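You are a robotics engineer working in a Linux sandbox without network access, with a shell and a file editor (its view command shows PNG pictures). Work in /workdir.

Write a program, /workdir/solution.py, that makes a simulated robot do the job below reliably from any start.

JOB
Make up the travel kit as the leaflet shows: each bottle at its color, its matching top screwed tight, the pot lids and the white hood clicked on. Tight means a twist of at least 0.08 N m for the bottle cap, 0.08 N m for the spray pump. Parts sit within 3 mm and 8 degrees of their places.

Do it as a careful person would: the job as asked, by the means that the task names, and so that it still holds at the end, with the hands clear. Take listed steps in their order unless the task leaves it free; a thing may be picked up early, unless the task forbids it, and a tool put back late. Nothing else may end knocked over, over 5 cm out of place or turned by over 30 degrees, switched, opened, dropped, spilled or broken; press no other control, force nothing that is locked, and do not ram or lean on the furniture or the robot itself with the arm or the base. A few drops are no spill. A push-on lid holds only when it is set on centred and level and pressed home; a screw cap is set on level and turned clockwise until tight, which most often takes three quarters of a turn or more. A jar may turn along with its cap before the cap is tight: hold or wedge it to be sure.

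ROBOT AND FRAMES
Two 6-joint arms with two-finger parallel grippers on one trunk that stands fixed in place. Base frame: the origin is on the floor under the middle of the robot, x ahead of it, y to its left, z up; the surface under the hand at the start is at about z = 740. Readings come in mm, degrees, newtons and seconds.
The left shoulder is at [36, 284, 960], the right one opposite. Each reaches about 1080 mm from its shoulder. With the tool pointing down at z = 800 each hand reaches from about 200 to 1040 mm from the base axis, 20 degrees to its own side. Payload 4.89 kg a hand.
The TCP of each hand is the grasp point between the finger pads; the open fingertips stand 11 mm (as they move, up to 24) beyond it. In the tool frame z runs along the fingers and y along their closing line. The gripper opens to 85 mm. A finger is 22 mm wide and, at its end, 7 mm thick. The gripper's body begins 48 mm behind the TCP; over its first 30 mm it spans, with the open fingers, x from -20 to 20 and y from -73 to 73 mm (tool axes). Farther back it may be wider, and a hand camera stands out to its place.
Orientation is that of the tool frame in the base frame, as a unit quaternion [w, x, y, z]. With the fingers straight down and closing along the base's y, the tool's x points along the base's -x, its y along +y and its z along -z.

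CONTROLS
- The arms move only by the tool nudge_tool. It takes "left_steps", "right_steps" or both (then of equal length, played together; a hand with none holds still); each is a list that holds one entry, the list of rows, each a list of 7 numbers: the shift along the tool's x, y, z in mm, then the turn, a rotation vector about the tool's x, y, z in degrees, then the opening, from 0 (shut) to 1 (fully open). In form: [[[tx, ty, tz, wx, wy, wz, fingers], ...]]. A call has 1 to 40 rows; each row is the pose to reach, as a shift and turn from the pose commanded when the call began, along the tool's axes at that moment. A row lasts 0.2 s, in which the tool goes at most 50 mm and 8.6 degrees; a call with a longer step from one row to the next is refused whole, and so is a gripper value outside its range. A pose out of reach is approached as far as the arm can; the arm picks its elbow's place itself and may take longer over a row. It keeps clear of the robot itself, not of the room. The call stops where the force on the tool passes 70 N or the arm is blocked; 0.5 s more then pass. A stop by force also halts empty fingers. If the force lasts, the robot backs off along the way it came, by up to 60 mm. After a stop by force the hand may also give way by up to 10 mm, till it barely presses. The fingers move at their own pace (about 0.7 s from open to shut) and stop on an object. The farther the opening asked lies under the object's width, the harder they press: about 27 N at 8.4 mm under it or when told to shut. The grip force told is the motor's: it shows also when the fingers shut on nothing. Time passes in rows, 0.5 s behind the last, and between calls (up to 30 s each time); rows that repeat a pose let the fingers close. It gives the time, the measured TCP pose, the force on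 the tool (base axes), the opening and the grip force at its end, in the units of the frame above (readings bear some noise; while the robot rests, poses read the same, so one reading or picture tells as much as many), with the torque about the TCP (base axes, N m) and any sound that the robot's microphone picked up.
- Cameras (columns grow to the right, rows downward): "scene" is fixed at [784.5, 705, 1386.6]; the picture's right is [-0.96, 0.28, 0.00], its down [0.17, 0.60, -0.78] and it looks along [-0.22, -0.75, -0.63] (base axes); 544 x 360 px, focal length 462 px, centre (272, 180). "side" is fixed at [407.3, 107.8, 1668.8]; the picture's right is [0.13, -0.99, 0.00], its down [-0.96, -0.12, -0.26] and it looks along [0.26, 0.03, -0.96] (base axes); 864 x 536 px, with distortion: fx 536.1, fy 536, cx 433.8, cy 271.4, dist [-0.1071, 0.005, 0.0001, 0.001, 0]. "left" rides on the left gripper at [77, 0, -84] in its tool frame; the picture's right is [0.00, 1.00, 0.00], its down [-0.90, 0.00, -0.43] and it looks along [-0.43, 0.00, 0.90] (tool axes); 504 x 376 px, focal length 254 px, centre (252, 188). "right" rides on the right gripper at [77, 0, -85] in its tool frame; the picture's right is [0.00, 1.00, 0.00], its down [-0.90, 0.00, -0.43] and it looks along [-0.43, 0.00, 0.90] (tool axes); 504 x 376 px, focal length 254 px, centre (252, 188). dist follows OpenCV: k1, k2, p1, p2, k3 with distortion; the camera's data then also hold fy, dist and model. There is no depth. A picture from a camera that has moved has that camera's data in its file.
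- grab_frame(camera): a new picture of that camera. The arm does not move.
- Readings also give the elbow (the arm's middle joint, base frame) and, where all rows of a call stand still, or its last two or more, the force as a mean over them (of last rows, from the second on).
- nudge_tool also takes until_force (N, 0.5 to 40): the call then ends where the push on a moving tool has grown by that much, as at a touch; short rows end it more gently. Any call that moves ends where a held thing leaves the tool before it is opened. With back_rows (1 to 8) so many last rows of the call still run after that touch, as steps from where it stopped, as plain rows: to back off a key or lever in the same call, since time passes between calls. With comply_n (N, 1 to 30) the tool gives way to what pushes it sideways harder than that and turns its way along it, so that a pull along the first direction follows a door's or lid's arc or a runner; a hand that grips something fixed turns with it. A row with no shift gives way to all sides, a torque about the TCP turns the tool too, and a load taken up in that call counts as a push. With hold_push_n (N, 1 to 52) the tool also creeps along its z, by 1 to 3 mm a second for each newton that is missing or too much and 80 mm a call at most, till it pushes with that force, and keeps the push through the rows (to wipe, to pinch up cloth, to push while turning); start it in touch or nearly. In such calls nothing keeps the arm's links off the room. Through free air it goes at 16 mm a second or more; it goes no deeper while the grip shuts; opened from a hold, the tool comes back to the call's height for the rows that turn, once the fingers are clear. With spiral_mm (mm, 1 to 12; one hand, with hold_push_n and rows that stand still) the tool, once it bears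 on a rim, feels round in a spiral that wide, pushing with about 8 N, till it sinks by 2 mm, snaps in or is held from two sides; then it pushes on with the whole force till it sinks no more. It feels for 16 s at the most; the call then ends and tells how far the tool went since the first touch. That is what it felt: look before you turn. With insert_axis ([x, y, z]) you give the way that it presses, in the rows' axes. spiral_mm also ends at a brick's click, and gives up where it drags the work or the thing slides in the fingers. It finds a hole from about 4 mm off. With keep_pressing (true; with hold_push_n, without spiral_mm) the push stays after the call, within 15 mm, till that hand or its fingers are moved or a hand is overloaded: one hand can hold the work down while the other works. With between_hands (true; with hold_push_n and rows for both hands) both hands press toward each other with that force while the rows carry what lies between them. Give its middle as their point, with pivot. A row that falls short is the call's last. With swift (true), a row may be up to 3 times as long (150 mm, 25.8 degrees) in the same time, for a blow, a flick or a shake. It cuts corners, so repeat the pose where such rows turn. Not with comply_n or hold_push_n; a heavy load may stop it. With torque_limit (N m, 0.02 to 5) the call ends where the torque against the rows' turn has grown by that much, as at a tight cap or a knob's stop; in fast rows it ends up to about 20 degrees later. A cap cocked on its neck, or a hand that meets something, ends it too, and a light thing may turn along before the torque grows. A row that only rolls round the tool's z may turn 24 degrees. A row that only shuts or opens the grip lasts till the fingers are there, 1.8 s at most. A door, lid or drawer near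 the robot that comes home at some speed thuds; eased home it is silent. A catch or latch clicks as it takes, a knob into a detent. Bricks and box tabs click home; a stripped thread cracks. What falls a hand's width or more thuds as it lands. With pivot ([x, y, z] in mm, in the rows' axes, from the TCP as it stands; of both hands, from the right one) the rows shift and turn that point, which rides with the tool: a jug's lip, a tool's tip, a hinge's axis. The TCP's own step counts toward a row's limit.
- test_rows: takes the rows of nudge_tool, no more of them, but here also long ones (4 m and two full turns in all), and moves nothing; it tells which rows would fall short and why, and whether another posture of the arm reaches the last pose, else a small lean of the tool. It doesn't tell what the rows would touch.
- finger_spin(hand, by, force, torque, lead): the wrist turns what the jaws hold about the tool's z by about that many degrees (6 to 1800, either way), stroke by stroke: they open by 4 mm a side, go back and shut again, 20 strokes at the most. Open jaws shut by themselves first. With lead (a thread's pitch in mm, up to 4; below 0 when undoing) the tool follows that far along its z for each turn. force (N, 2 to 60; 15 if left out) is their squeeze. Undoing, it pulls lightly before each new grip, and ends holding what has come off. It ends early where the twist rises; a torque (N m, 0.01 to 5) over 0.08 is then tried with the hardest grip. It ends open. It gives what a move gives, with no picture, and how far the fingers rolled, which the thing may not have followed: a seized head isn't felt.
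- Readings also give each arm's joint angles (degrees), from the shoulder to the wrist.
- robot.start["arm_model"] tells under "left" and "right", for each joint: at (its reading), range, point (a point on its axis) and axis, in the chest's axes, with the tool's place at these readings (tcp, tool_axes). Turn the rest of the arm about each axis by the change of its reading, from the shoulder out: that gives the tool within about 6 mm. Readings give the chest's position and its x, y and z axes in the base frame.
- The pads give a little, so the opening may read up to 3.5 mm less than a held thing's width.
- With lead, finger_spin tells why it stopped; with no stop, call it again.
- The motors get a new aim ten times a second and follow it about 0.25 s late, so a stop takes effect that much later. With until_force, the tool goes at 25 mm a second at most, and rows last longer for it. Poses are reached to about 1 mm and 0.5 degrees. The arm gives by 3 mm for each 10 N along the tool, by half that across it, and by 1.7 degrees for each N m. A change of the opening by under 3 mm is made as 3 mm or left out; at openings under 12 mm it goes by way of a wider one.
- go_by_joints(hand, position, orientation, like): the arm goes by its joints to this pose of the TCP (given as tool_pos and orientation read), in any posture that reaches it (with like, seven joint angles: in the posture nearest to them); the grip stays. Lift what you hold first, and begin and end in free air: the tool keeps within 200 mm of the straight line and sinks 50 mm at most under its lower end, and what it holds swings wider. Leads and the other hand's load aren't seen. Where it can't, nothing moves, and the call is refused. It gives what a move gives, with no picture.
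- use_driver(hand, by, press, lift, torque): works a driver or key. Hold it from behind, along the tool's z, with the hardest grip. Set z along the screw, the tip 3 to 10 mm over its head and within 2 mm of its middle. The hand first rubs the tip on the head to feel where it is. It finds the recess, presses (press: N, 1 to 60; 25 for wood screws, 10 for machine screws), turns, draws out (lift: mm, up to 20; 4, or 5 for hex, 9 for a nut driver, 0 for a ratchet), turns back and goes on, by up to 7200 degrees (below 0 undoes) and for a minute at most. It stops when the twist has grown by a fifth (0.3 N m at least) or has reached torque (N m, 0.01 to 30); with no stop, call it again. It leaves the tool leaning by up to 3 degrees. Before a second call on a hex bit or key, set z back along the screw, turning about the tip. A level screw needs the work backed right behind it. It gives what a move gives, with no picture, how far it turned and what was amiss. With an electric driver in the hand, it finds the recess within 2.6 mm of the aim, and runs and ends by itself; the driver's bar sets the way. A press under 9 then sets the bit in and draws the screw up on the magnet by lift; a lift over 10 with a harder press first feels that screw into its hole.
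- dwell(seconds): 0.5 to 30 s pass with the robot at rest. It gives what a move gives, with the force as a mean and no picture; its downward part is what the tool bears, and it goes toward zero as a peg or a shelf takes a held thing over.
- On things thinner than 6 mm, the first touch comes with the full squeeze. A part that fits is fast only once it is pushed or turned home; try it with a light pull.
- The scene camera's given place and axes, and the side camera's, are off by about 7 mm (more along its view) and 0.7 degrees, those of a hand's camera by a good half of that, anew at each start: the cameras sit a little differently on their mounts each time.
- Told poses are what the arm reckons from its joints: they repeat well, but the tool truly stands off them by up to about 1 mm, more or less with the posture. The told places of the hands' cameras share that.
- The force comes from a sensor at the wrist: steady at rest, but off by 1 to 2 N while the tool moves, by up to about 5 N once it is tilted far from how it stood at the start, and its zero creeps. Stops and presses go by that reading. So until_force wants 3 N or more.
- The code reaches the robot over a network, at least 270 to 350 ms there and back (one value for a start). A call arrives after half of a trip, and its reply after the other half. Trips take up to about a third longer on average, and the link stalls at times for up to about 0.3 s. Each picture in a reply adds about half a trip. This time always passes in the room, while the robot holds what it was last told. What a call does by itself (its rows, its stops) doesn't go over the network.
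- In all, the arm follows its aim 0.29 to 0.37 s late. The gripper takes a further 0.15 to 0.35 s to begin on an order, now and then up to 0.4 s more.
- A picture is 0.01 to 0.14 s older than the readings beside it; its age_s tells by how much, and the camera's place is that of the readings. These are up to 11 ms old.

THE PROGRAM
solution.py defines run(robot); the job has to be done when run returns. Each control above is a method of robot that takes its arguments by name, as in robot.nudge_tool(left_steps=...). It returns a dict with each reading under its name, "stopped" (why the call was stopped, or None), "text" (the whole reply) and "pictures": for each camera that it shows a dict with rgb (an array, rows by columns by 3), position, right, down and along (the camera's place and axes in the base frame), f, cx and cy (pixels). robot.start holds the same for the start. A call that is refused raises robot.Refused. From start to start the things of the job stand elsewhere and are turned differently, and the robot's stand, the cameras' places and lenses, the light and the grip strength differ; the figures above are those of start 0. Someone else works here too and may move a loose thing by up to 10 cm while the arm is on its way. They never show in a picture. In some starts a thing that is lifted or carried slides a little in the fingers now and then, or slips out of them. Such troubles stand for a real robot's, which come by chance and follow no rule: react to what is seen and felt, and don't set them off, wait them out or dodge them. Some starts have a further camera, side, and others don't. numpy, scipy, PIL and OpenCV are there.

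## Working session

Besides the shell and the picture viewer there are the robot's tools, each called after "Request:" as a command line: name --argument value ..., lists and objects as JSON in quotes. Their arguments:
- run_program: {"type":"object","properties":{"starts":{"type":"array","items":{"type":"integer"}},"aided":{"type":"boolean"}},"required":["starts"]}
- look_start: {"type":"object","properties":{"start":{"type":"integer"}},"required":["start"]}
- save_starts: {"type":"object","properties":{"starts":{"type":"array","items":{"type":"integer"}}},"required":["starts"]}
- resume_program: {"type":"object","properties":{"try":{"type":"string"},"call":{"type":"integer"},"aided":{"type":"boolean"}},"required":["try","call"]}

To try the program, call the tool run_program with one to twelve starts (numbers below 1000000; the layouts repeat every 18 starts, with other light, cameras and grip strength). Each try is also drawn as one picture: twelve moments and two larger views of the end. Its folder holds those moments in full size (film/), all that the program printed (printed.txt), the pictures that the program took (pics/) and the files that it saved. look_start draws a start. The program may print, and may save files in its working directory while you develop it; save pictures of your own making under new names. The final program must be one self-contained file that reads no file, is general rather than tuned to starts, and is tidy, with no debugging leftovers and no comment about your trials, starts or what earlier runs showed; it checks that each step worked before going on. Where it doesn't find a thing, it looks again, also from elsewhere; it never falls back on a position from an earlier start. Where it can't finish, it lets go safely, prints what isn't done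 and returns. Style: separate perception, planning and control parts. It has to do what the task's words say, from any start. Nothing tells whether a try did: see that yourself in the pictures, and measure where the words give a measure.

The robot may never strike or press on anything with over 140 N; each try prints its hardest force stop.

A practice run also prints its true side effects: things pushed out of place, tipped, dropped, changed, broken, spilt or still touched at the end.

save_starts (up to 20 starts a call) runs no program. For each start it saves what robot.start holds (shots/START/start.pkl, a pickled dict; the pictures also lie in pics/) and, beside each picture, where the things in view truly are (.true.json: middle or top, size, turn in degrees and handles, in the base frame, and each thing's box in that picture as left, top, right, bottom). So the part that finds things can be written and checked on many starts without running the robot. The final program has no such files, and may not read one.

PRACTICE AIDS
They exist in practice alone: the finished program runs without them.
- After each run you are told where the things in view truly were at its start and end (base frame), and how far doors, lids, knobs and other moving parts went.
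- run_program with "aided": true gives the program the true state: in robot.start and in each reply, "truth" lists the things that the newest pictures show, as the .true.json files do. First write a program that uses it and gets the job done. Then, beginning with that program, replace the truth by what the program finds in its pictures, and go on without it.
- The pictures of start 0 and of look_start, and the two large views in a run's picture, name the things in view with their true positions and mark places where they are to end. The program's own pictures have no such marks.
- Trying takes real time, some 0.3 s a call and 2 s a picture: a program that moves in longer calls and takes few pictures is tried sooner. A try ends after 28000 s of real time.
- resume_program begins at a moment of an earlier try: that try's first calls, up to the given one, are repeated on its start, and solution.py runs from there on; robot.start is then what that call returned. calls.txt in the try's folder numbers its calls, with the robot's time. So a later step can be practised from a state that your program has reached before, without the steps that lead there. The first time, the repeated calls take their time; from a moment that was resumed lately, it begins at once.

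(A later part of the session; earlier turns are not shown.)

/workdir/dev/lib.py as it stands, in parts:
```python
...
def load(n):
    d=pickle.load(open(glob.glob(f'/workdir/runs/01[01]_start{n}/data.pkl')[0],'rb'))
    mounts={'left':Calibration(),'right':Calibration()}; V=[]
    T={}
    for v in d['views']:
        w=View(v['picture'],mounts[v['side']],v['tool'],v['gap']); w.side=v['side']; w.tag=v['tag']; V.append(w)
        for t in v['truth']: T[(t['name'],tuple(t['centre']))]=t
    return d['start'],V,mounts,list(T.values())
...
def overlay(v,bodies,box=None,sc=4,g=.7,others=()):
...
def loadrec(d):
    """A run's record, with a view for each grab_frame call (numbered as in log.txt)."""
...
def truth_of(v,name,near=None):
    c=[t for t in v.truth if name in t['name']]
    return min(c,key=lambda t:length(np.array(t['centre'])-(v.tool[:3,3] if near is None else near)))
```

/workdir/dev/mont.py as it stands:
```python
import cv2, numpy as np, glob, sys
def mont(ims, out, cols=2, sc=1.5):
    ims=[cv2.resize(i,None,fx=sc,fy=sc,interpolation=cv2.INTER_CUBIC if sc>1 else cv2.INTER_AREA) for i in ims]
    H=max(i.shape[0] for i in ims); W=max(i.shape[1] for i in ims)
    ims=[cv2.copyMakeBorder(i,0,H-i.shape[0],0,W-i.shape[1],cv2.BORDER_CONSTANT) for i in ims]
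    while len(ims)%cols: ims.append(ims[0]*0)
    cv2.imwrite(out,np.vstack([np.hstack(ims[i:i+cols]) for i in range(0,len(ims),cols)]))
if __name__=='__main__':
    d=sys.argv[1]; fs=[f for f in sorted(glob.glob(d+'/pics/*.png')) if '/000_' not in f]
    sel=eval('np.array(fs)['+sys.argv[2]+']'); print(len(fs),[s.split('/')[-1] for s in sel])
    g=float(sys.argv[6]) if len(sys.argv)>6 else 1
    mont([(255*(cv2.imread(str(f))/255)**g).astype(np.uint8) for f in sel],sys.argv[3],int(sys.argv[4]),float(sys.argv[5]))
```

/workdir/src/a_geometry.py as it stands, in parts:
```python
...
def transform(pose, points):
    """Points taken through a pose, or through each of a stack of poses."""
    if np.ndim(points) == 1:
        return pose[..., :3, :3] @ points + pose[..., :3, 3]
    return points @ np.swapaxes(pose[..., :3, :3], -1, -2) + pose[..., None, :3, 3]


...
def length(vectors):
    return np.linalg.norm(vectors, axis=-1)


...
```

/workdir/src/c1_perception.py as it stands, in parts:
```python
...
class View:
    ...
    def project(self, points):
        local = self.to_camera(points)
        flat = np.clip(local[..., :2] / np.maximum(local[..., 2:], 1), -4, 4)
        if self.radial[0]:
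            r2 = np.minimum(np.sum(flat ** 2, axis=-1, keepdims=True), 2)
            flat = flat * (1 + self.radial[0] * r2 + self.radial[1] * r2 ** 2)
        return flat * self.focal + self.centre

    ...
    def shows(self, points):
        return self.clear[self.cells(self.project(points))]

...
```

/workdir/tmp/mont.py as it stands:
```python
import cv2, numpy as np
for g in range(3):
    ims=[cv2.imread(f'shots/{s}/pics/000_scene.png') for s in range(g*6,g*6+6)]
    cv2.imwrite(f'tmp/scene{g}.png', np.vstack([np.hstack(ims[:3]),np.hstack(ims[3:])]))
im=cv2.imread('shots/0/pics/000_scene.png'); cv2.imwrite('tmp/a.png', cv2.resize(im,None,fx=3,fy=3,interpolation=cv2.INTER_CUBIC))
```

```bash
cd /workdir; grep -n -A12 "PLAN spray pump" runs/018_start52/log.txt | tr -s ' ' | cut -c1-200 | head -14; cat > /tmp/a.py <<'E'
exec(open('/workdir/dev/lib.py').read())
st,rec=pickle.load(open('/workdir/runs/018_start52/rec.pkl','rb'))
for i in range(314,326):
    k,kw,o=rec[i]
    if k!='nudge_tool': continue
    h='left' if 'left_steps' in kw else 'right'; rows=kw[h+'_steps'][0]
    print(i+1,h,len(rows),np.round(rows[-1],1),o[h+'_tool_pos'],o[h+'_orientation'],o[h+'_joint angles'],[l for l in o['text'].split('\n') if not l.startswith(('left','right','chest','time','truth'))])
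print(st['arm_model']['right']['range'],rec[323][2]['text'])
E
python3 /tmp/a.py
```

```text
175:[321 785] PLAN spray pump 0.3s direct cost 9.1 arm 0 w 27 open 35 lean/yaw [(55, 22), (35, 163)] tip [-2. 0. 58.5]
176-[324 793] SETBACK the arm fell short of its goal
177-[337 817] inspect pink bottle [-0.1 0.7 0.6] 0.65 s2.9; teal cap [ 0.1 -0.1 0.4] 0.59 s3.8; yellow cap [-0.4 -0.5 0.4] 0.64 s3.3
178-[337 817] survey 0s 6 3 spray pump [166. 1. 13.] t90 0.77; pot lid [ 108. -186. 6.] t0 0.89; pot lid [ 118. -120. 6.] t0 0.88; pot [-259. -107. 14.] t0 0.75; pot [-132. -130. 14.] t0 0.73; hood [1
179-[337 817] TRUTH (little funnel t69 ok) | (spray pump t90 ok)
180:[337 817] PLAN spray pump 0.2s direct cost 9.1 arm 0 w 27 open 35 lean/yaw [(55, 22), (35, 163)] tip [-2. 0. 58.5]
181-[339 826] SETBACK the arm fell short of its goal
182-[352 850] inspect pink bottle [-0.2 0.7 0.7] 0.63 s2.9; teal cap [ 0.1 -0.1 0.7] 0.61 s3.9; yellow cap [-0.4 -0.4 0.5] 0.65 s3.3
183-[352 850] survey 0s 6 3 spray pump [166. 1. 13.] t90 0.78; pot lid [ 108. -186. 6.] t0 0.90; pot lid [ 118. -120. 6.] t0 0.87; pot [-259. -107. 14.] t0 0.73; pot [-132. -130. 14.] t0 0.72; hood [1
184-[352 850] TRUTH (little funnel t69 ok) | (spray pump t90 ok)
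185:[352 850] PLAN spray pump 0.2s direct cost 9.1 arm 0 w 27 open 35 lean/yaw [(55, 22), (35, 163)] tip [-2. 0. 58.5]
186-[354 860] SETBACK the arm fell short of its goal
187-[367 883] inspect pink bottle [-0.2 0.8 0.6] 0.64 s2.9; teal cap [ 0.1 -0.1 0.6] 0.61 s3.8; yellow cap [-0.3 -0.4 0.4] 0.62 s3.2
188-[367 883] survey 0s 6 3 spray pump [166. 1. 13.] t90 0.77; pot lid [ 108. -186. 6.] t0 0.91; pot lid [ 118. -120. 6.] t0 0.88; pot [-259. -107. 14.] t0 0.75; pot [-132. -130. 14.] t0 0.72; hood [1
316 left 1 [ 0. -0.  0.  0. -0. -0.  0.] [594.5, -58.8, 843.3] [-0.003, 0.383, 0.924, 0.001] [31.1, 39.5, 0.0, 81.5, 120.7, 90.1, -13.9] []
317 left 4 [ 0.  -0.   2.5  0.  -0.  -0.   0. ] [594.6, -58.9, 843.2] [-0.003, 0.383, 0.924, 0.001] [31.1, 39.6, 0.0, 81.5, 120.7, 90.1, -13.9] ["stopped in row 4 (left hand): the force on the tool changed by as much as was asked; the commanded pose now lies on the row's line, as far along as the tool got"]
319 left 1 [0.  0.  0.  0.  0.  0.  0.4] [594.6, -59.2, 838.6] [-0.001, 0.105, 0.994, 0.006] [31.3, 40.0, 0.0, 81.4, 121.0, 90.6, 19.2] []
320 left 3 [  0.2   0.6 -55.    0.    0.    0.    0.4] [594.5, -59.3, 893.2] [-0.001, 0.105, 0.994, 0.006] [31.3, 36.4, 0.0, 78.6, 114.6, 90.6, 19.2] []
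322 left 21 [ 126.3 -130.6   66.4  -60.7   10.3  121.5    0.4] [443.5, -159.6, 826.3] [-0.031, 0.862, 0.283, 0.42] [60.6, 45.9, 0.0, 91.3, 145.4, 139.3, -86.8] []
323 left 3 [-13.5   0.5 -13.6  -0.7   5.2  13.8   0.4] [434.5, -165.8, 824.4] [-0.065, 0.869, 0.219, 0.439] [62.1, 47.2, 0.0, 90.5, 144.5, 142.3, -93.0] []
324 left 2 [-4.8  1.2 -6.5 -0.3  2.3  5.9  0.4] [434.6, -165.8, 824.5] [-0.064, 0.869, 0.218, 0.439] [62.1, 47.2, 0.0, 90.5, 144.6, 142.3, -93.0] []
325 left 3 [ 33.3   3.4 -25.5  -0.   -0.    0.    0.4] [434.0, -165.5, 867.1] [-0.064, 0.869, 0.218, 0.439] [62.2, 43.1, 0.0, 90.2, 140.2, 142.3, -92.9] []
326 left 20 [ 85.7  33.7  13.4  61.4 -23.1 -91.2   1. ] [503.4, -165.2, 929.6] [-0.098, 0.383, 0.918, 0.042] [42.5, 43.4, 0.0, 58.5, 89.8, 90.7, -2.7] []
[[-170.0, 170.0], [-95.0, 112.0], [0.0, 0.0], [2.0, 164.0], [-66.0, 273.0], [-170.0, 170.0], [-175.0, 175.0]] time: 793.3
left_tool_pos: [434.6, -165.8, 824.5]
left_orientation: [-0.064, 0.869, 0.218, 0.439]
left_wrist_force: [-0.3, 1.7, -0.5]
left_torque: [-0.04, -0.02, -0.18]
left_finger_gap: 33.9
left_gripper_force: 0.0
left_joint angles: [62.1, 47.2, 0.0, 90.5, 144.6, 142.3, -93.0]
left_elbow: [198.9, 141.1, 1248.9]
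left hand out of reach, approached as far as the arm can: row 1 (row 1: the arm would meet the other arm; short by 8.0 mm and 6.0 degrees)
right_tool_pos: [350.0, -419.3, 1150.3]
right_orientation: [0.001, -0.001, 1.0, -0.001]
right_wrist_force: [-0.9, 0.0, 0.1]
right_torque: [0.01, -0.14, 0.0]
right_finger_gap: 85.2
right_gripper_force: 0.2
right_joint angles: [-27.4, -32.5, 0.0, 111.6, 79.3, 90.0, -27.4]
right_elbow: [-139.0, -309.1, 1319.0]
left joints allow a turn about the tool's z of: [80.0, -260.0]
chest position: [-0.2, 0.1, 960.0]
chest axes: [[1.0, 0.0, 0.0], [0.0, 1.0, 0.0], [0.0, 0.0, 1.0]]
```

```bash
cd /workdir; f(){ awk -v a=$2 -v b=$3 '{n=substr($1,2)+0} n>=a&&n<=b' runs/018_start$1/log.txt | grep -v "inspect\|survey\|TRUTH" | tr -s ' ' | cut -c1-175; echo; }; f 53 245 252; f 57 493 499; f 57 572 578; f 57 590 596; f 57 757 763;  f 50 539 545; f 52 104 110; cat > /tmp/a.py <<'E'
exec(open('/workdir/dev/lib.py').read())
ims=[]
def crop(v,c,mm=45): return overlay(v,[],(np.array(c,float),mm,300),g=.8)
st,rec,V,caddy=loadrec('018_start53')
P=lambda *p: transform(caddy.pose,np.array(p,float))
def best(lo,hi,c): return min((v for i,v in V.items() if lo<=i<=hi and v.shows(c)),key=lambda v:length(v.project(c)-(252,130)))
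ks=[i for i in V if 245<i<=250]; c=truth_of(V[ks[0]],'bottle cap')['centre']; ims+=[crop(V[i],c) for i in ks]
c=P(124,-86,20); ims+=[crop(best(643,657,c),c,60),crop(best(658,673,c),c,60)]
c=np.array([600,20,752.]); ims+=[crop(best(1047,1077,c),c,70)]
st,rec,V,caddy=loadrec('018_start52')
c=np.array([511,16,752.]); ims+=[crop(best(980,1005,c),c,70)]
st,rec,V,caddy=loadrec('018_start57')
c=np.array([754,-125,757.]); ims+=[crop(best(54,68,c),c,110)]
for lo,hi,n in ((493,498,'little pot'),(572,577,'little pot'),(757,762,'lid')):
    ks=[i for i in V if lo<i<=hi]; c=truth_of(V[ks[0]],n)['centre']; ims+=[crop(V[i],c) for i in ks]
ims+=[ims[0]*0]*(-len(ims)%5)
cv2.imwrite('/tmp/m.png',np.vstack([np.hstack(ims[i:i+5]) for i in range(0,len(ims),5)]))
E
python3 /tmp/a.py
```

```text
[245 497] PLAN teal cap 0.4s STAGE 90 cost 13.2 arm 0 w 27 open 42 lean/yaw [(35, -117), (55, 60)] tip [0. 0. 6.5]
[247 506] track teal cap True e0.59 c0.54 s0.7 d [0.8 1.2 0. ] err [ 1.3 2.2 -0.4] tilt 180
[249 511] feel 5 False above goal [ 0.3 -0.4 -0.6] F [-1.2 1.1 0.7]
[250 511] track teal cap False e0.00 c0.00 s0.0 d [0. 0. 0.] err [ 1.3 2.2 -0.4] tilt 180
[250 511] SETBACK the teal cap is not where it was

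[493 1135] PLAN pot 0.1s STAGE 0 cost 14.1 arm 1 w 37 open 45 lean/yaw [(42, -124), (50, 150)] tip [-2. 0. 10.5]
[495 1158] track pot True e0.62 c0.60 s0.8 d [-0.1 0.1 0. ] err [-0.3 -0.7 1. ] tilt 90
[497 1164] feel 5 False above goal [ 0. -0.4 -0.7] F [1.1 0.5 1.1]
[498 1164] track pot False e0.73 c0.30 s0.8 d [0. 0. 0.] err [-0.3 -0.7 1. ] tilt 90
[498 1164] SETBACK the pot is not where it was

[572 1318] PLAN pot 0.5s STAGE 90 cost 5.6 arm 1 w 37 open 52 lean/yaw [(45, 128), (45, 120)] tip [ 6. 0. 14.5]
[574 1340] track pot True e0.50 c1.00 s0.8 d [ 2.5 -3.7 0. ] err [ 2. -2.6 -1. ] tilt 180
[576 1346] feel 5 False above goal [ 0.3 -0.2 -0.2] F [-2. 0.1 1.8]
[577 1346] track pot True e0.48 c0.75 s0.9 d [ 4.9 -5. 0. ] err [ 6.9 -7.7 -1. ] tilt 180
[577 1346] SETBACK the pot has shifted

[590 1370] track pot False e0.25 c0.85 s4.4 d [0. 0. 0.] err [ 6.9 -7.7 -1. ] tilt 180
[590 1370] PLAN pot 0.5s STAGE 90 cost 5.6 arm 1 w 37 open 52 lean/yaw [(45, 115), (45, 120)] tip [ 6. 0. 14.5]
[592 1391] track pot True e0.52 c1.00 s0.8 d [ 1.6 -3.1 0. ] err [ 1.2 -3.3 -1. ] tilt 180
[594 1398] feel 5 False above goal [ 0.2 -0.1 -0.1] F [-1.9 0.7 1.4]
[595 1398] track pot True e0.48 c0.90 s0.9 d [ 3.3 -6.2 0. ] err [ 4.4 -9.4 -0.9] tilt 180
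[595 1398] SETBACK the pot has shifted

[757 1835] PLAN pot lid 0.3s STAGE 90 cost 8.4 arm 1 w 40 open 54 lean/yaw [(40, 177), (50, -90)] tip [8. 0. 2.5]
[759 1842] track pot lid True e0.63 c0.97 s1.0 d [ 2.5 -0.2 0. ] err [ 2. 0. -1.3] tilt 180
[761 1848] feel 5 False above goal [0.6 0.4 0.4] F [-0.3 0.2 1.5]
[762 1848] track pot lid True e0.68 c0.50 s0.8 d [6.8 0.8 0. ] err [ 8.7 0.8 -1.3] tilt 180
[762 1848] SETBACK the pot lid has shifted

[539 1349] PLAN pot lid 0.4s STAGE 90 cost 8.1 arm 1 w 40 open 54 lean/yaw [(40, -177), (50, -150)] tip [8. 0. 2.5]
[541 1360] track pot lid True e0.74 c0.99 s1.0 d [ 0.4 -0.1 0. ] err [ 0.3 -0.2 0.6] tilt 180
[543 1365] feel 5 False above goal [-0.3 0.1 -0.4] F [ 0.7 -0.7 -0.2]
[544 1365] track pot lid True e0.77 c0.88 s1.0 d [3.2 0.4 0. ] err [3.5 0.2 0.6] tilt 180
[544 1365] SETBACK the pot lid has shifted

[104 225] PLAN yellow bottle 0.1s STAGE 0 cost 6.3 arm 0 w 34 open 49 lean/yaw [(40, 142), (50, 120)] tip [ 6. 0. 28.5]
[106 233] track yellow bottle True e0.71 c0.92 s0.9 d [ 1. -1.3 -0. ] err [-0.3 0.7 -1.4] tilt 90
[108 239] feel 5 False above goal [-0. -0.6 -0.4] F [-1. -0.2 0.4]
[109 239] track yellow bottle True e0.53 c0.79 s0.8 d [ 3.4 -2.7 0.1] err [ 3.1 -2. -1.2] tilt 90
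[109 239] SETBACK the yellow bottle has shifted
```

View /tmp/m.png

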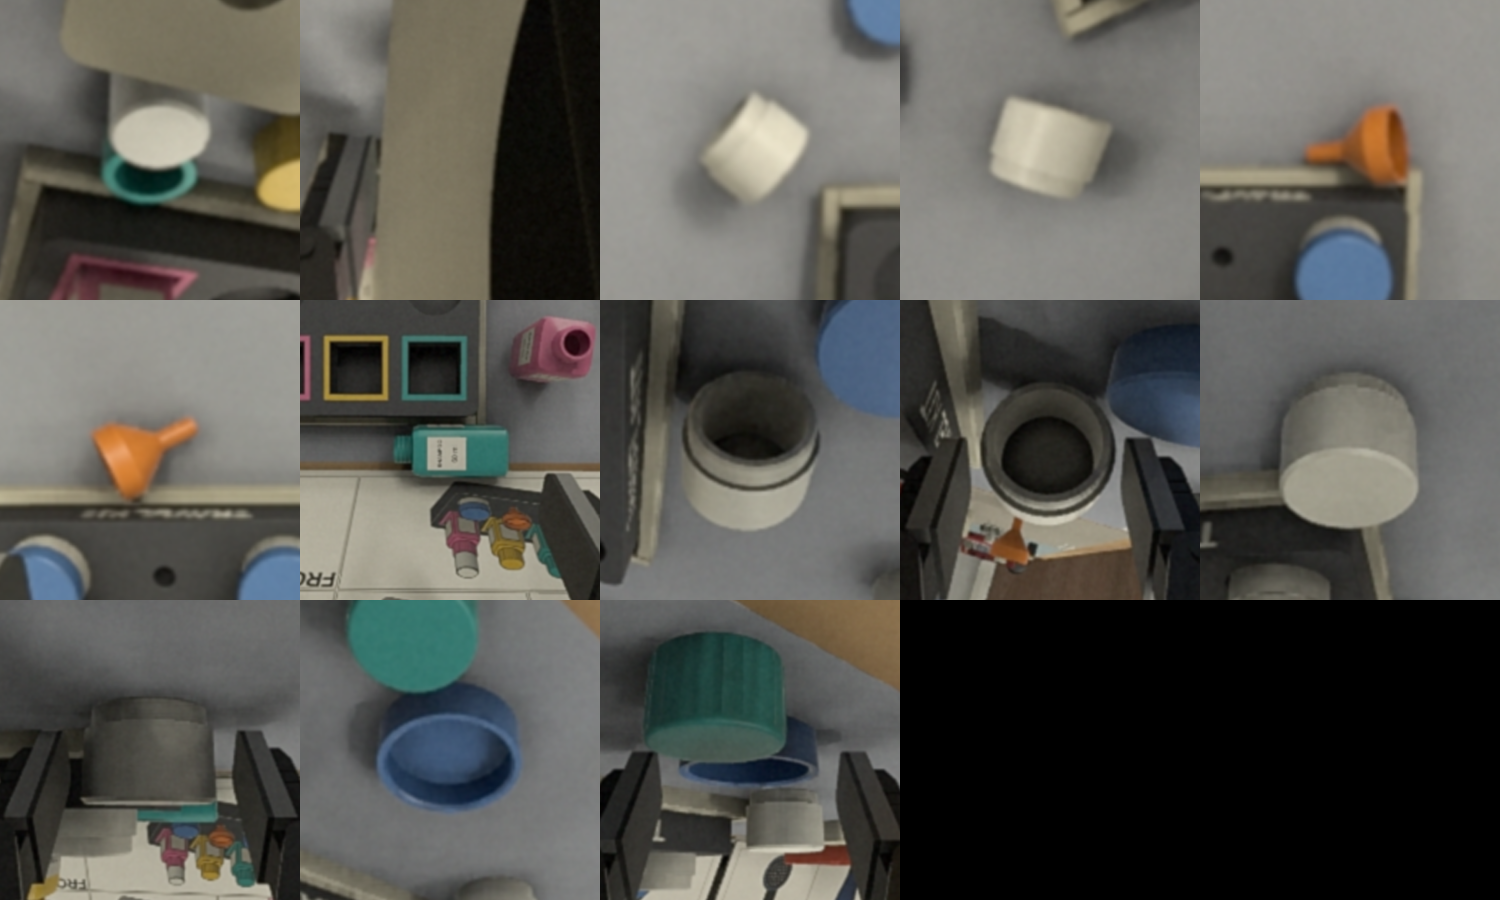

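```bash
cd /workdir; wc -l src/*.py; cat src/a_geometry.py src/b_models.py
```

```text
  110 src/a_geometry.py
  355 src/b_models.py
  276 src/c1_perception.py
  205 src/c2_search.py
  357 src/d_planning.py
  130 src/e_control.py
  530 src/f_job.py
 1963 total
"""Make up the travel kit as its leaflet shows.

The program finds the caddy, calibrates both hand cameras on it and finds the loose parts by
fitting their shapes to its pictures. It then takes the leaflet's steps in order. Every attempt
begins with a look, so a part that was moved or has slipped is found again and taken as it lies.

Sections: geometry, models, perception, planning, control, the job.
Lengths are in mm, angles in degrees; a pose is a 4 x 4 matrix in the base frame.
"""
import contextlib
import itertools
from dataclasses import dataclass, field, replace
from functools import cached_property, lru_cache

import cv2
import numpy as np
from scipy.spatial.transform import Rotation

# ======================================================================================
# Geometry
# ======================================================================================

X, Y, Z = np.eye(3)


def make_pose(rotation=np.eye(3), position=(0, 0, 0)):
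    pose = np.eye(4)
    pose[:3, :3] = rotation
    pose[:3, 3] = position
    return pose


def shift(offset):
    return make_pose(position=offset)


def turn(axis, angle=1.0):
    return make_pose(Rotation.from_rotvec(np.multiply(axis, angle), degrees=True).as_matrix())


def inverse(pose):
    return np.linalg.inv(pose)


def transform(pose, points):
    """Points taken through a pose, or through each of a stack of poses."""
    if np.ndim(points) == 1:
        return pose[..., :3, :3] @ points + pose[..., :3, 3]
    return points @ np.swapaxes(pose[..., :3, :3], -1, -2) + pose[..., None, :3, 3]


def raised(pose, height):
    return shift(Z * height) @ pose


def turned_about(pose, point, rotation_vector):
    return shift(point) @ turn(rotation_vector) @ shift(-point) @ pose


def rotation_vector(pose):
    return Rotation.from_matrix(pose[..., :3, :3]).as_rotvec(degrees=True)


def length(vectors):
    return np.linalg.norm(vectors, axis=-1)


def unit(vectors):
    return vectors / np.maximum(length(vectors), 1e-9)[..., None]


def azimuth(vectors):
    return np.degrees(np.arctan2(vectors[..., 1], vectors[..., 0]))


def angle_between(a, b):
    return np.degrees(np.arccos(np.clip(np.sum(unit(a) * unit(b), axis=-1), -1, 1)))


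def wrapped(angle):
    return (angle + 180) % 360 - 180


def swing(a, b):
    """The rotation vector of the least turn that takes direction a to direction b."""
    return unit(np.cross(a, b)) * angle_between(a, b)


def pointing_down(yaw, pitch=0.0):
    """A tool pose with the fingers down and the camera toward yaw, pitched about the tool's y."""
    return turn(Z, yaw) @ turn(X, 180) @ turn(Y, pitch)


def lean_and_yaw(tool):
    """Split a tool's orientation into a lean away from straight down and a yaw."""
    lean = swing(-Z, tool[:3, 2])
    return lean, azimuth((turn(-lean) @ tool)[:3, 0])


def along_outline(corners, spacing):
    """Evenly spaced points on a closed polyline, their directions and the sides they lie on."""
    corners = np.array([*corners, corners[0]], float)
    sides = np.diff(corners, axis=0)
    ends = np.cumsum(length(sides))
    count = max(1, round(ends[-1] / spacing))
    run = (np.arange(count) + 0.5) * ends[-1] / count
    side = np.minimum(np.searchsorted(ends, run), len(sides) - 1)
    directions = unit(sides[side])
    return corners[side + 1] - directions * (ends[side] - run)[:, None], directions, side


# ======================================================================================
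# Models: the kit
# ======================================================================================

QUARTERS = np.radians(np.concatenate([np.linspace(a, a + 90, 12) for a in (0, 90, 180, 270)]))
QUADRANTS = np.repeat([(1, 1), (-1, 1), (-1, -1), (1, -1)], 12, axis=0)


def section(height, half_x, corner=None, half_y=None):
    """A rounded rectangle at a height; with only a half width given, a circle."""
    return height, half_x, half_y or half_x, half_x if corner is None else corner


def section_outline(height, half_x, half_y, corner):
    flat = QUADRANTS * (half_x - corner, half_y - corner)
    flat = flat + corner * np.c_[np.cos(QUARTERS), np.sin(QUARTERS)]
    return np.c_[flat, np.full(len(flat), height)]


def mark(outline, placement=np.eye(4), facing=Z, weight=1.0):
    """A closed line drawn on a face: a mouth, a rim or a label."""
    return transform(placement, section_outline(*outline)), placement[:3, :3] @ facing, weight


class Shape:
    """A solid lofted through sections stacked along its own z, with lines marked on its faces.

    colours names the colour of each band between two sections; patches, if given, are the points,
    normals and colours to look for instead. What is lower than sunk does not show.
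    """

    SPACING = 2.5

    def __init__(self, sections, colours, marks=(), patches=None, sunk=0.0):
        self.sections = np.array(sections, float)
        self.height = self.sections[-1, 0]
        self.middle = Z * self.height / 2
        self.is_round = bool(np.all(self.sections[:, 1] == self.sections[:, 3]))
        self.colours = [colours] * (len(sections) - 1) if isinstance(colours, str) else colours
        self.rings = np.array([section_outline(*s) for s in self.sections])
        self.corners = self.rings.reshape(-1, 3)
        self.radius = length(self.corners - self.middle).max()
        self.marks, self.patches, self.sunk = marks, patches, sunk

    @cached_property
    def facet_normals(self):
        """Normals by band and facet, with the foot as the first band and the top as the last."""
        between = (QUARTERS + np.r_[QUARTERS[1:], 2 * np.pi]) / 2
        outward = np.c_[np.cos(between), np.sin(between)]
        extent = np.sum(self.rings[..., :2] * outward, axis=-1)
        rise = np.diff(self.sections[:, 0])[:, None, None]
        bands = unit(np.concatenate([outward * rise, -np.diff(extent, axis=0)[..., None]], -1))
        level = np.tile(Z, (1, len(between), 1))
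        return np.concatenate([-level, bands, level])

    @cached_property
    def edges(self):
        """Points that may show as an edge: place, direction, both faces' normals, weight.

        The weight holds where both faces are seen; on the outline every point counts in full.
        """
        normals, groups = self.facet_normals, []
        colours = [self.colours[0], *self.colours, self.colours[-1]]
        for i, ring in enumerate(self.rings):
            points, directions, side = along_outline(ring, self.SPACING)
            below, above = normals[i][side], normals[i + 1][side]
            weight = 0.4 * (angle_between(below, above) > 40) + 0.6 * (colours[i] != colours[i + 1])
            groups.append((points, directions, below, above, weight))
        for i, (low, high) in enumerate(zip(self.rings, self.rings[1:])):
            count = round((high[0, 2] - low[0, 2]) / self.SPACING)
            for part in (np.arange(count) + 0.5) / max(count, 1):
                groups.append((low + part * (high - low), unit(high - low), normals[i + 1],
                               np.roll(normals[i + 1], 1, axis=0), np.zeros(len(low))))
        for outline, facing, weight in self.marks:
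            points, directions, _ = along_outline(outline, self.SPACING)
            facing = np.tile(facing, (len(points), 1))
            groups.append((points, directions, facing, facing, np.full(len(points), weight)))
        columns = [np.concatenate(column) for column in zip(*groups)]
        return [column[columns[0][:, 2] >= self.sunk] for column in columns]

    def skin(self, spacing):
        """Points all over the surface, with their normals and colours."""
        rings = [self.rings[0] * (0, 0, 1), *self.rings, self.rings[-1] * (0, 0, 1)]
        colours = [self.colours[0], *self.colours, self.colours[-1]]
        groups = []
        for low, high, normals, colour in zip(rings, rings[1:], self.facet_normals, colours):
            count = max(1, round(length(high - low).max() / spacing))
            for part in (np.arange(count) + 0.5) / count:
                points, _, side = along_outline(low + part * (high - low), spacing)
                groups.append((points, normals[side], np.full(len(points), colour)))
        return [np.concatenate(column) for column in zip(*groups)]

    @cached_property
    def dense_skin(self):
        return np.vstack([self.skin(1.0)[0], self.corners])

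    @cached_property
    def coarse_skin(self):
        return self.skin(6.0)[0]

    @cached_property
    def paint(self):
        """The surface points whose colour tells this shape apart."""
        if self.patches is not None:
            return self.patches
        points, normals, colours = self.skin(self.radius / 7)
        keep = np.ones(len(points), bool)
        for outline, facing, _ in self.marks:
            if abs(facing[2]) < 0.5:
                keep &= ~np.all((points > outline.min(0) - 1) & (points < outline.max(0) + 1), 1)
        return points[keep], normals[keep], colours[keep]

    @cached_property
    def anchor(self):
        """The shape's most telling colour and the middle of what bears it."""
        points, _, names = self.paint
        name = min(set(names), key=lambda n: n == "white")
        return name, Z * points[names == name, 2].mean()

    def contains(self, points, margin=0.0):
        """Which points, given in the shape's own frame, lie deeper inside than margin."""
        heights = self.sections[:, 0] + 1e-6 * np.arange(len(self.sections))
        half_x, half_y, corner = (np.interp(points[..., 2], heights, column)
                                  for column in self.sections[:, 1:].T)
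        dx = np.abs(points[..., 0]) - half_x + corner
        dy = np.abs(points[..., 1]) - half_y + corner
        outside = (np.hypot(np.maximum(dx, 0), np.maximum(dy, 0))
                   + np.minimum(np.maximum(dx, dy), 0) - corner)
        return ((outside < -margin) & (points[..., 2] > margin)
                & (points[..., 2] < self.height - margin))


def bottle_shape(colour):
    labels = [mark(section(17, 10, 0.1, 11.2), turn(Z, yaw) @ shift(Z * 36.8) @ turn(Y, 90))
              for yaw in (0, 90, 180, 270)]
    return Shape([section(0, 16.8, 4.5), section(61.3, 16.8, 4.5), section(65, 12, 9),
                  section(65, 9.5), section(78, 9.5)],
                 colour, labels + [mark(section(78, 7.1))])


def top_shape(radius, height, mouth, colour, bevel=0.0):
    """A cap, lid or hood: a cylinder that is open below."""
    sections = [section(0, radius), section(height - bevel, radius)]
    sections += [section(height, radius - bevel)] if bevel else []
    return Shape(sections, colour, [mark(section(0, mouth), facing=-Z)])


def stand_shape(half_width, height):
    return Shape([section(0, half_width, 4), section(height, half_width, 4)], "white",
                 [mark(section(height, 4.6))])


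# The caddy's frame lies on the table under its middle; y points to the leaflet behind it.
CADDY_TOP = 28.0
BOTTLE_POCKETS = {"teal": (-54, 26, 6), "yellow": (0, 26, 6), "pink": (54, 26, 6)}
POT_POCKETS = ((-54, -30.5, 18), (54, -30.5, 18))
FUNNEL_HOLE = (0, -30.5, 13)
FENCE = Shape([section(0, 93, 1, 65), section(11, 93, 1, 65)], "white")


def caddy_shape():
    marks, patches = [], []
    for colour, (x, y, _) in BOTTLE_POCKETS.items():
        place = shift((x, y, CADDY_TOP))
        marks += [mark(section(0, half, 0.1), place) for half in (18.2, 22.3)]
        rim = along_outline(mark(section(0, 20.25, 0.1), place)[0], 8)[0]
        patches += [(point, Z, colour) for point in rim]
    for x, y, _ in POT_POCKETS:
        marks.append(mark(section(0, 20), shift((x, y, CADDY_TOP)), weight=0.6))
    marks.append(mark(section(0, 5), shift((*FUNNEL_HOLE[:2], CADDY_TOP)), weight=0.6))
    patches += [(np.array([x, y, CADDY_TOP]), Z, "dark")
                for x in range(-75, 76, 25) for y in (-48, -28, -8)]
    return Shape([section(0, 85, 8, 58), section(CADDY_TOP, 85, 8, 58)], "dark", marks,
                 [np.array(column) for column in zip(*patches)], sunk=FENCE.height + 4)


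CADDY = caddy_shape()
PUMP_STAND = stand_shape(17.7, 56)
FUNNEL_STAND = stand_shape(15, 14)
TRAY = Shape([section(0, 47, 11), section(26, 50, 11)], "red")
FIXTURES = (TRAY, PUMP_STAND, FUNNEL_STAND)


@dataclass(frozen=True)
class Hold:
    """A stretch of a part's axis, pinched across at its width there, or else by its two ends."""
    low: float
    high: float
    width: float
    by_ends: bool = False


def short_cylinder_holds(high, width, height=None):
    height = height or high
    return Hold(0, high, width), Hold(0, height, height, by_ends=True)


@dataclass(frozen=True, eq=False)
class Kind:
    """A kind of part: its shape, the tilts at which it rests, and its holds, the main one first."""
    name: str
    shape: Shape
    tilts: tuple
    holds: tuple
    stands_firm: bool = True

    @property
    def width(self):
        return self.holds[0].width


BOTTLES = {colour: Kind(f"{colour} bottle", bottle_shape(colour), (0, 90),
                        (Hold(0, 61, 34), Hold(68, 78, 20))) for colour in BOTTLE_POCKETS}
CAPS = {colour: Kind(f"{colour} cap", top_shape(13.05, 16.6, 10.8, colour), (0, 90, 180),
                     short_cylinder_holds(16.6, 26.6)) for colour in ("teal", "yellow")}
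PUMP = Kind("spray pump", Shape(
    [section(h, r) for h, r in ((0, 1.5), (38.5, 1.5), (45, 3.5), (52, 3.5), (52, 13.2),
                                (68.5, 13.2), (68.5, 9.3), (74.5, 9.3), (74.5, 6.5), (87.5, 6.5))],
    ["white"] * 3 + ["pink"] * 3 + ["white"] * 3),
    (90,), (Hold(52, 68.5, 26.6), Hold(76, 87.5, 13.2), Hold(0, 38, 3.5)), False)
HOOD = Kind("hood", top_shape(12, 23.6, 10, "white", 1.2), (0, 90, 180),
            short_cylinder_holds(23.6, 24.1))
POT = Kind("pot", Shape(
    [section(0, 18.55), section(20, 18.55), section(20, 17.15), section(26.6, 17.15)],
    "white", [mark(section(26.6, 14.2))]), (0, 90, 180), short_cylinder_holds(20, 37.1, 26.6))
LID = Kind("pot lid", top_shape(19.55, 12, 17.5, "blue"), (0, 90, 180),
           short_cylinder_holds(12, 39.5))
FUNNEL = Kind("funnel", Shape(
    [section(0, 4), section(17, 4), section(33, 16.7), section(44, 17.5)], "orange",
    [mark(section(44, 16), weight=0.7)]), (0, 69, 86, 180), (Hold(33, 44, 35),), False)


@dataclass(eq=False)
class Body:
    """A thing in the room, at the pose where it was last seen."""
    shape: Shape
    pose: np.ndarray
    kind: Kind = None

    @property
    def centre(self):
        return transform(self.pose, self.shape.middle)

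    @property
    def tilt(self):
        return angle_between(self.pose[:3, 2], Z)

    @property
    def heights(self):
        heights = transform(self.pose, self.shape.corners)[:, 2]
        return heights.min(), heights.max()


# ======================================================================================
# Models: the robot
# ======================================================================================

FULL_GAP = 85.0
CAMERA_ON_TOOL = make_pose(np.array([[0, -0.902, -0.431], [1, 0, 0], [0, -0.431, 0.902]]),
                           (77, 0, -84.5))


def fingertip(gap):
    """How far the fingertips stand beyond the TCP at an opening."""
    return np.sqrt(57.5 ** 2 - (gap / 2 - 5.5) ** 2) - 33


def finger_prisms(gap):
    """The convex pieces of the finger on the tool's +y side: (y, z) outline, half width in x."""
    y, z = gap / 2, fingertip(gap)
    crank = 56 + 0.2 * gap
    return [([(y, z), (y + 7.5, z), (y + 7.5, z - 38), (y, z - 38)], 11),
            ([(y + 7, z - 4), (y + 14, z - 9), (y + 15, z - 38), (y + 2, z - 50)], 11),
            ([(y + 2, z - 37), (y + 16, z - 34), (y + 34, z - 45), (y + 34, z - 56),
              (y + 2, z - 52)], 14),
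            ([(y + 1, z - 42), (y + 8, z - 37), (y + 15, z - 44), (20, -80), (5, -70)], 19.5),
            ([(y + 20, z - 50), (y + 34, z - 48), (crank + 3, -72), (crank, -92), (35, -92)], 14)]


@lru_cache(maxsize=None)
def finger_ends(gap):
    """The corners of the fingers' outer ends, in the tool frame."""
    tip = fingertip(gap)
    return np.array([(x, side * (gap / 2 + y), tip - back) for x in (-11, 11) for side in (1, -1)
                     for y, back in ((0, 0), (7.5, 0), (14, 9))])


@lru_cache(maxsize=None)
def gripper_points(gap):
    """Points on the gripper and its camera, in the tool frame."""
    groups = []
    for index, (outline, half) in enumerate(finger_prisms(gap)):
        spacing = 5 if index < 2 else 9
        flat = np.vstack([outline, along_outline(outline, spacing + 2)[0]])
        for x in np.linspace(-half, half, int(2 * half / spacing) + 1):
            groups += [np.c_[np.full(len(flat), x), flat * (side, 1)] for side in (1, -1)]
    blocks = [((-20, 20), (-38, 38), (-75, -48)), ((-30, 30), (-42, 42), (-100, -75)),
              ((-58, 42), (-42, 42), (-185, -100)), ((-58, -33), (-19, 19), (-100, -82)),
              ((42, 108), (-24, 24), (-125, -78))]
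    for block in blocks:
        axes = [np.linspace(a, b, int((b - a) / 14) + 2) for a, b in block]
        grid = np.array(list(itertools.product(*axes)))
        on_side = np.isin(grid[:, 0], block[0]) | np.isin(grid[:, 1], block[1])
        groups.append(grid[on_side | (grid[:, 2] == block[2][1])])
    return np.vstack(groups)


class ArmModel:
    """Closed-form kinematics of one arm in its working posture, elbow up."""

    UPPER_ARM, FOREARM, SIDEWAYS, WRIST_LINK, HAND = 425.0, 392.0, 134.0, 100.0, 242.0
    LIMITS = np.array([(-150, 150), (-80, 105), (14, 150), (-20, 215), (25, 155), (-168, 168)])
    BALL = unit(np.array([p for p in itertools.product((-1, 0, 1), (-1, 0, 1), (-1, 0)) if any(p)]))

    def __init__(self, side, start):
        self.mirror = np.array([1, -1 if side == "left" else 1, 1])
        self.base = np.add(start["chest position"], start["arm_model"][side]["point"][0])

    def solve(self, tools):
        """For a stack of tool poses: the joint angles, and the places of elbow and wrist joints."""
        x, z = tools[:, :3, 0] * self.mirror, tools[:, :3, 2] * self.mirror
        wrist = (tools[:, :3, 3] - self.base) * self.mirror - self.HAND * z
        with np.errstate(invalid="ignore"):
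            pan = np.radians(azimuth(wrist)) - np.arcsin(self.SIDEWAYS / length(wrist[:, :2]))
            out = np.c_[np.cos(pan), np.sin(pan), 0 * pan]
            across = np.cross(Z, out)
            link = unit(np.cross(z, across))
            knuckle = wrist - self.WRIST_LINK * link
            forearm_end = knuckle - self.SIDEWAYS * across
            span = length(forearm_end)
            a, b = self.UPPER_ARM, self.FOREARM
            bend = np.arccos((span ** 2 - a ** 2 - b ** 2) / (2 * a * b))
        lift = (np.arctan2(np.sum(forearm_end * out, 1), forearm_end[:, 2])
                - np.arctan2(b * np.sin(bend), a + b * np.cos(bend)))
        pitch = lift + bend + np.pi / 2 - np.arctan2(np.sum(link * out, 1), link[:, 2])
        roll = np.arctan2(np.sum(np.cross(x, link) * z, 1), -np.sum(link * x, 1))
        angles = np.degrees(np.c_[pan, lift, bend, pitch, np.arccos(np.sum(z * across, 1)), roll])
        elbow = a * (out * np.sin(lift)[:, None] + Z * np.cos(lift)[:, None])
        joints = np.stack([elbow, forearm_end, knuckle, wrist], axis=1)
        return angles, joints * self.mirror + self.base

    def slack(self, tools):
        """How far the joints stay from their limits at each pose; below 0 it is out of reach."""
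        angles = self.solve(tools)[0]
        room = np.minimum(angles - self.LIMITS[:, 0], self.LIMITS[:, 1] - angles).min(axis=1)
        return np.nan_to_num(room, nan=-90)

    def link_points(self, tools):
        """Points on the underside of the forearm and the wrist."""
        elbow, forearm_end, knuckle, wrist = np.nan_to_num(self.solve(tools)[1]).swapaxes(0, 1)
        centres = [wrist, knuckle, forearm_end, (wrist + knuckle) / 2]
        centres += [forearm_end + part * (elbow - forearm_end) for part in (0.2, 0.4)]
        return np.concatenate([centre[:, None] + 62 * self.BALL for centre in centres], axis=1)
```

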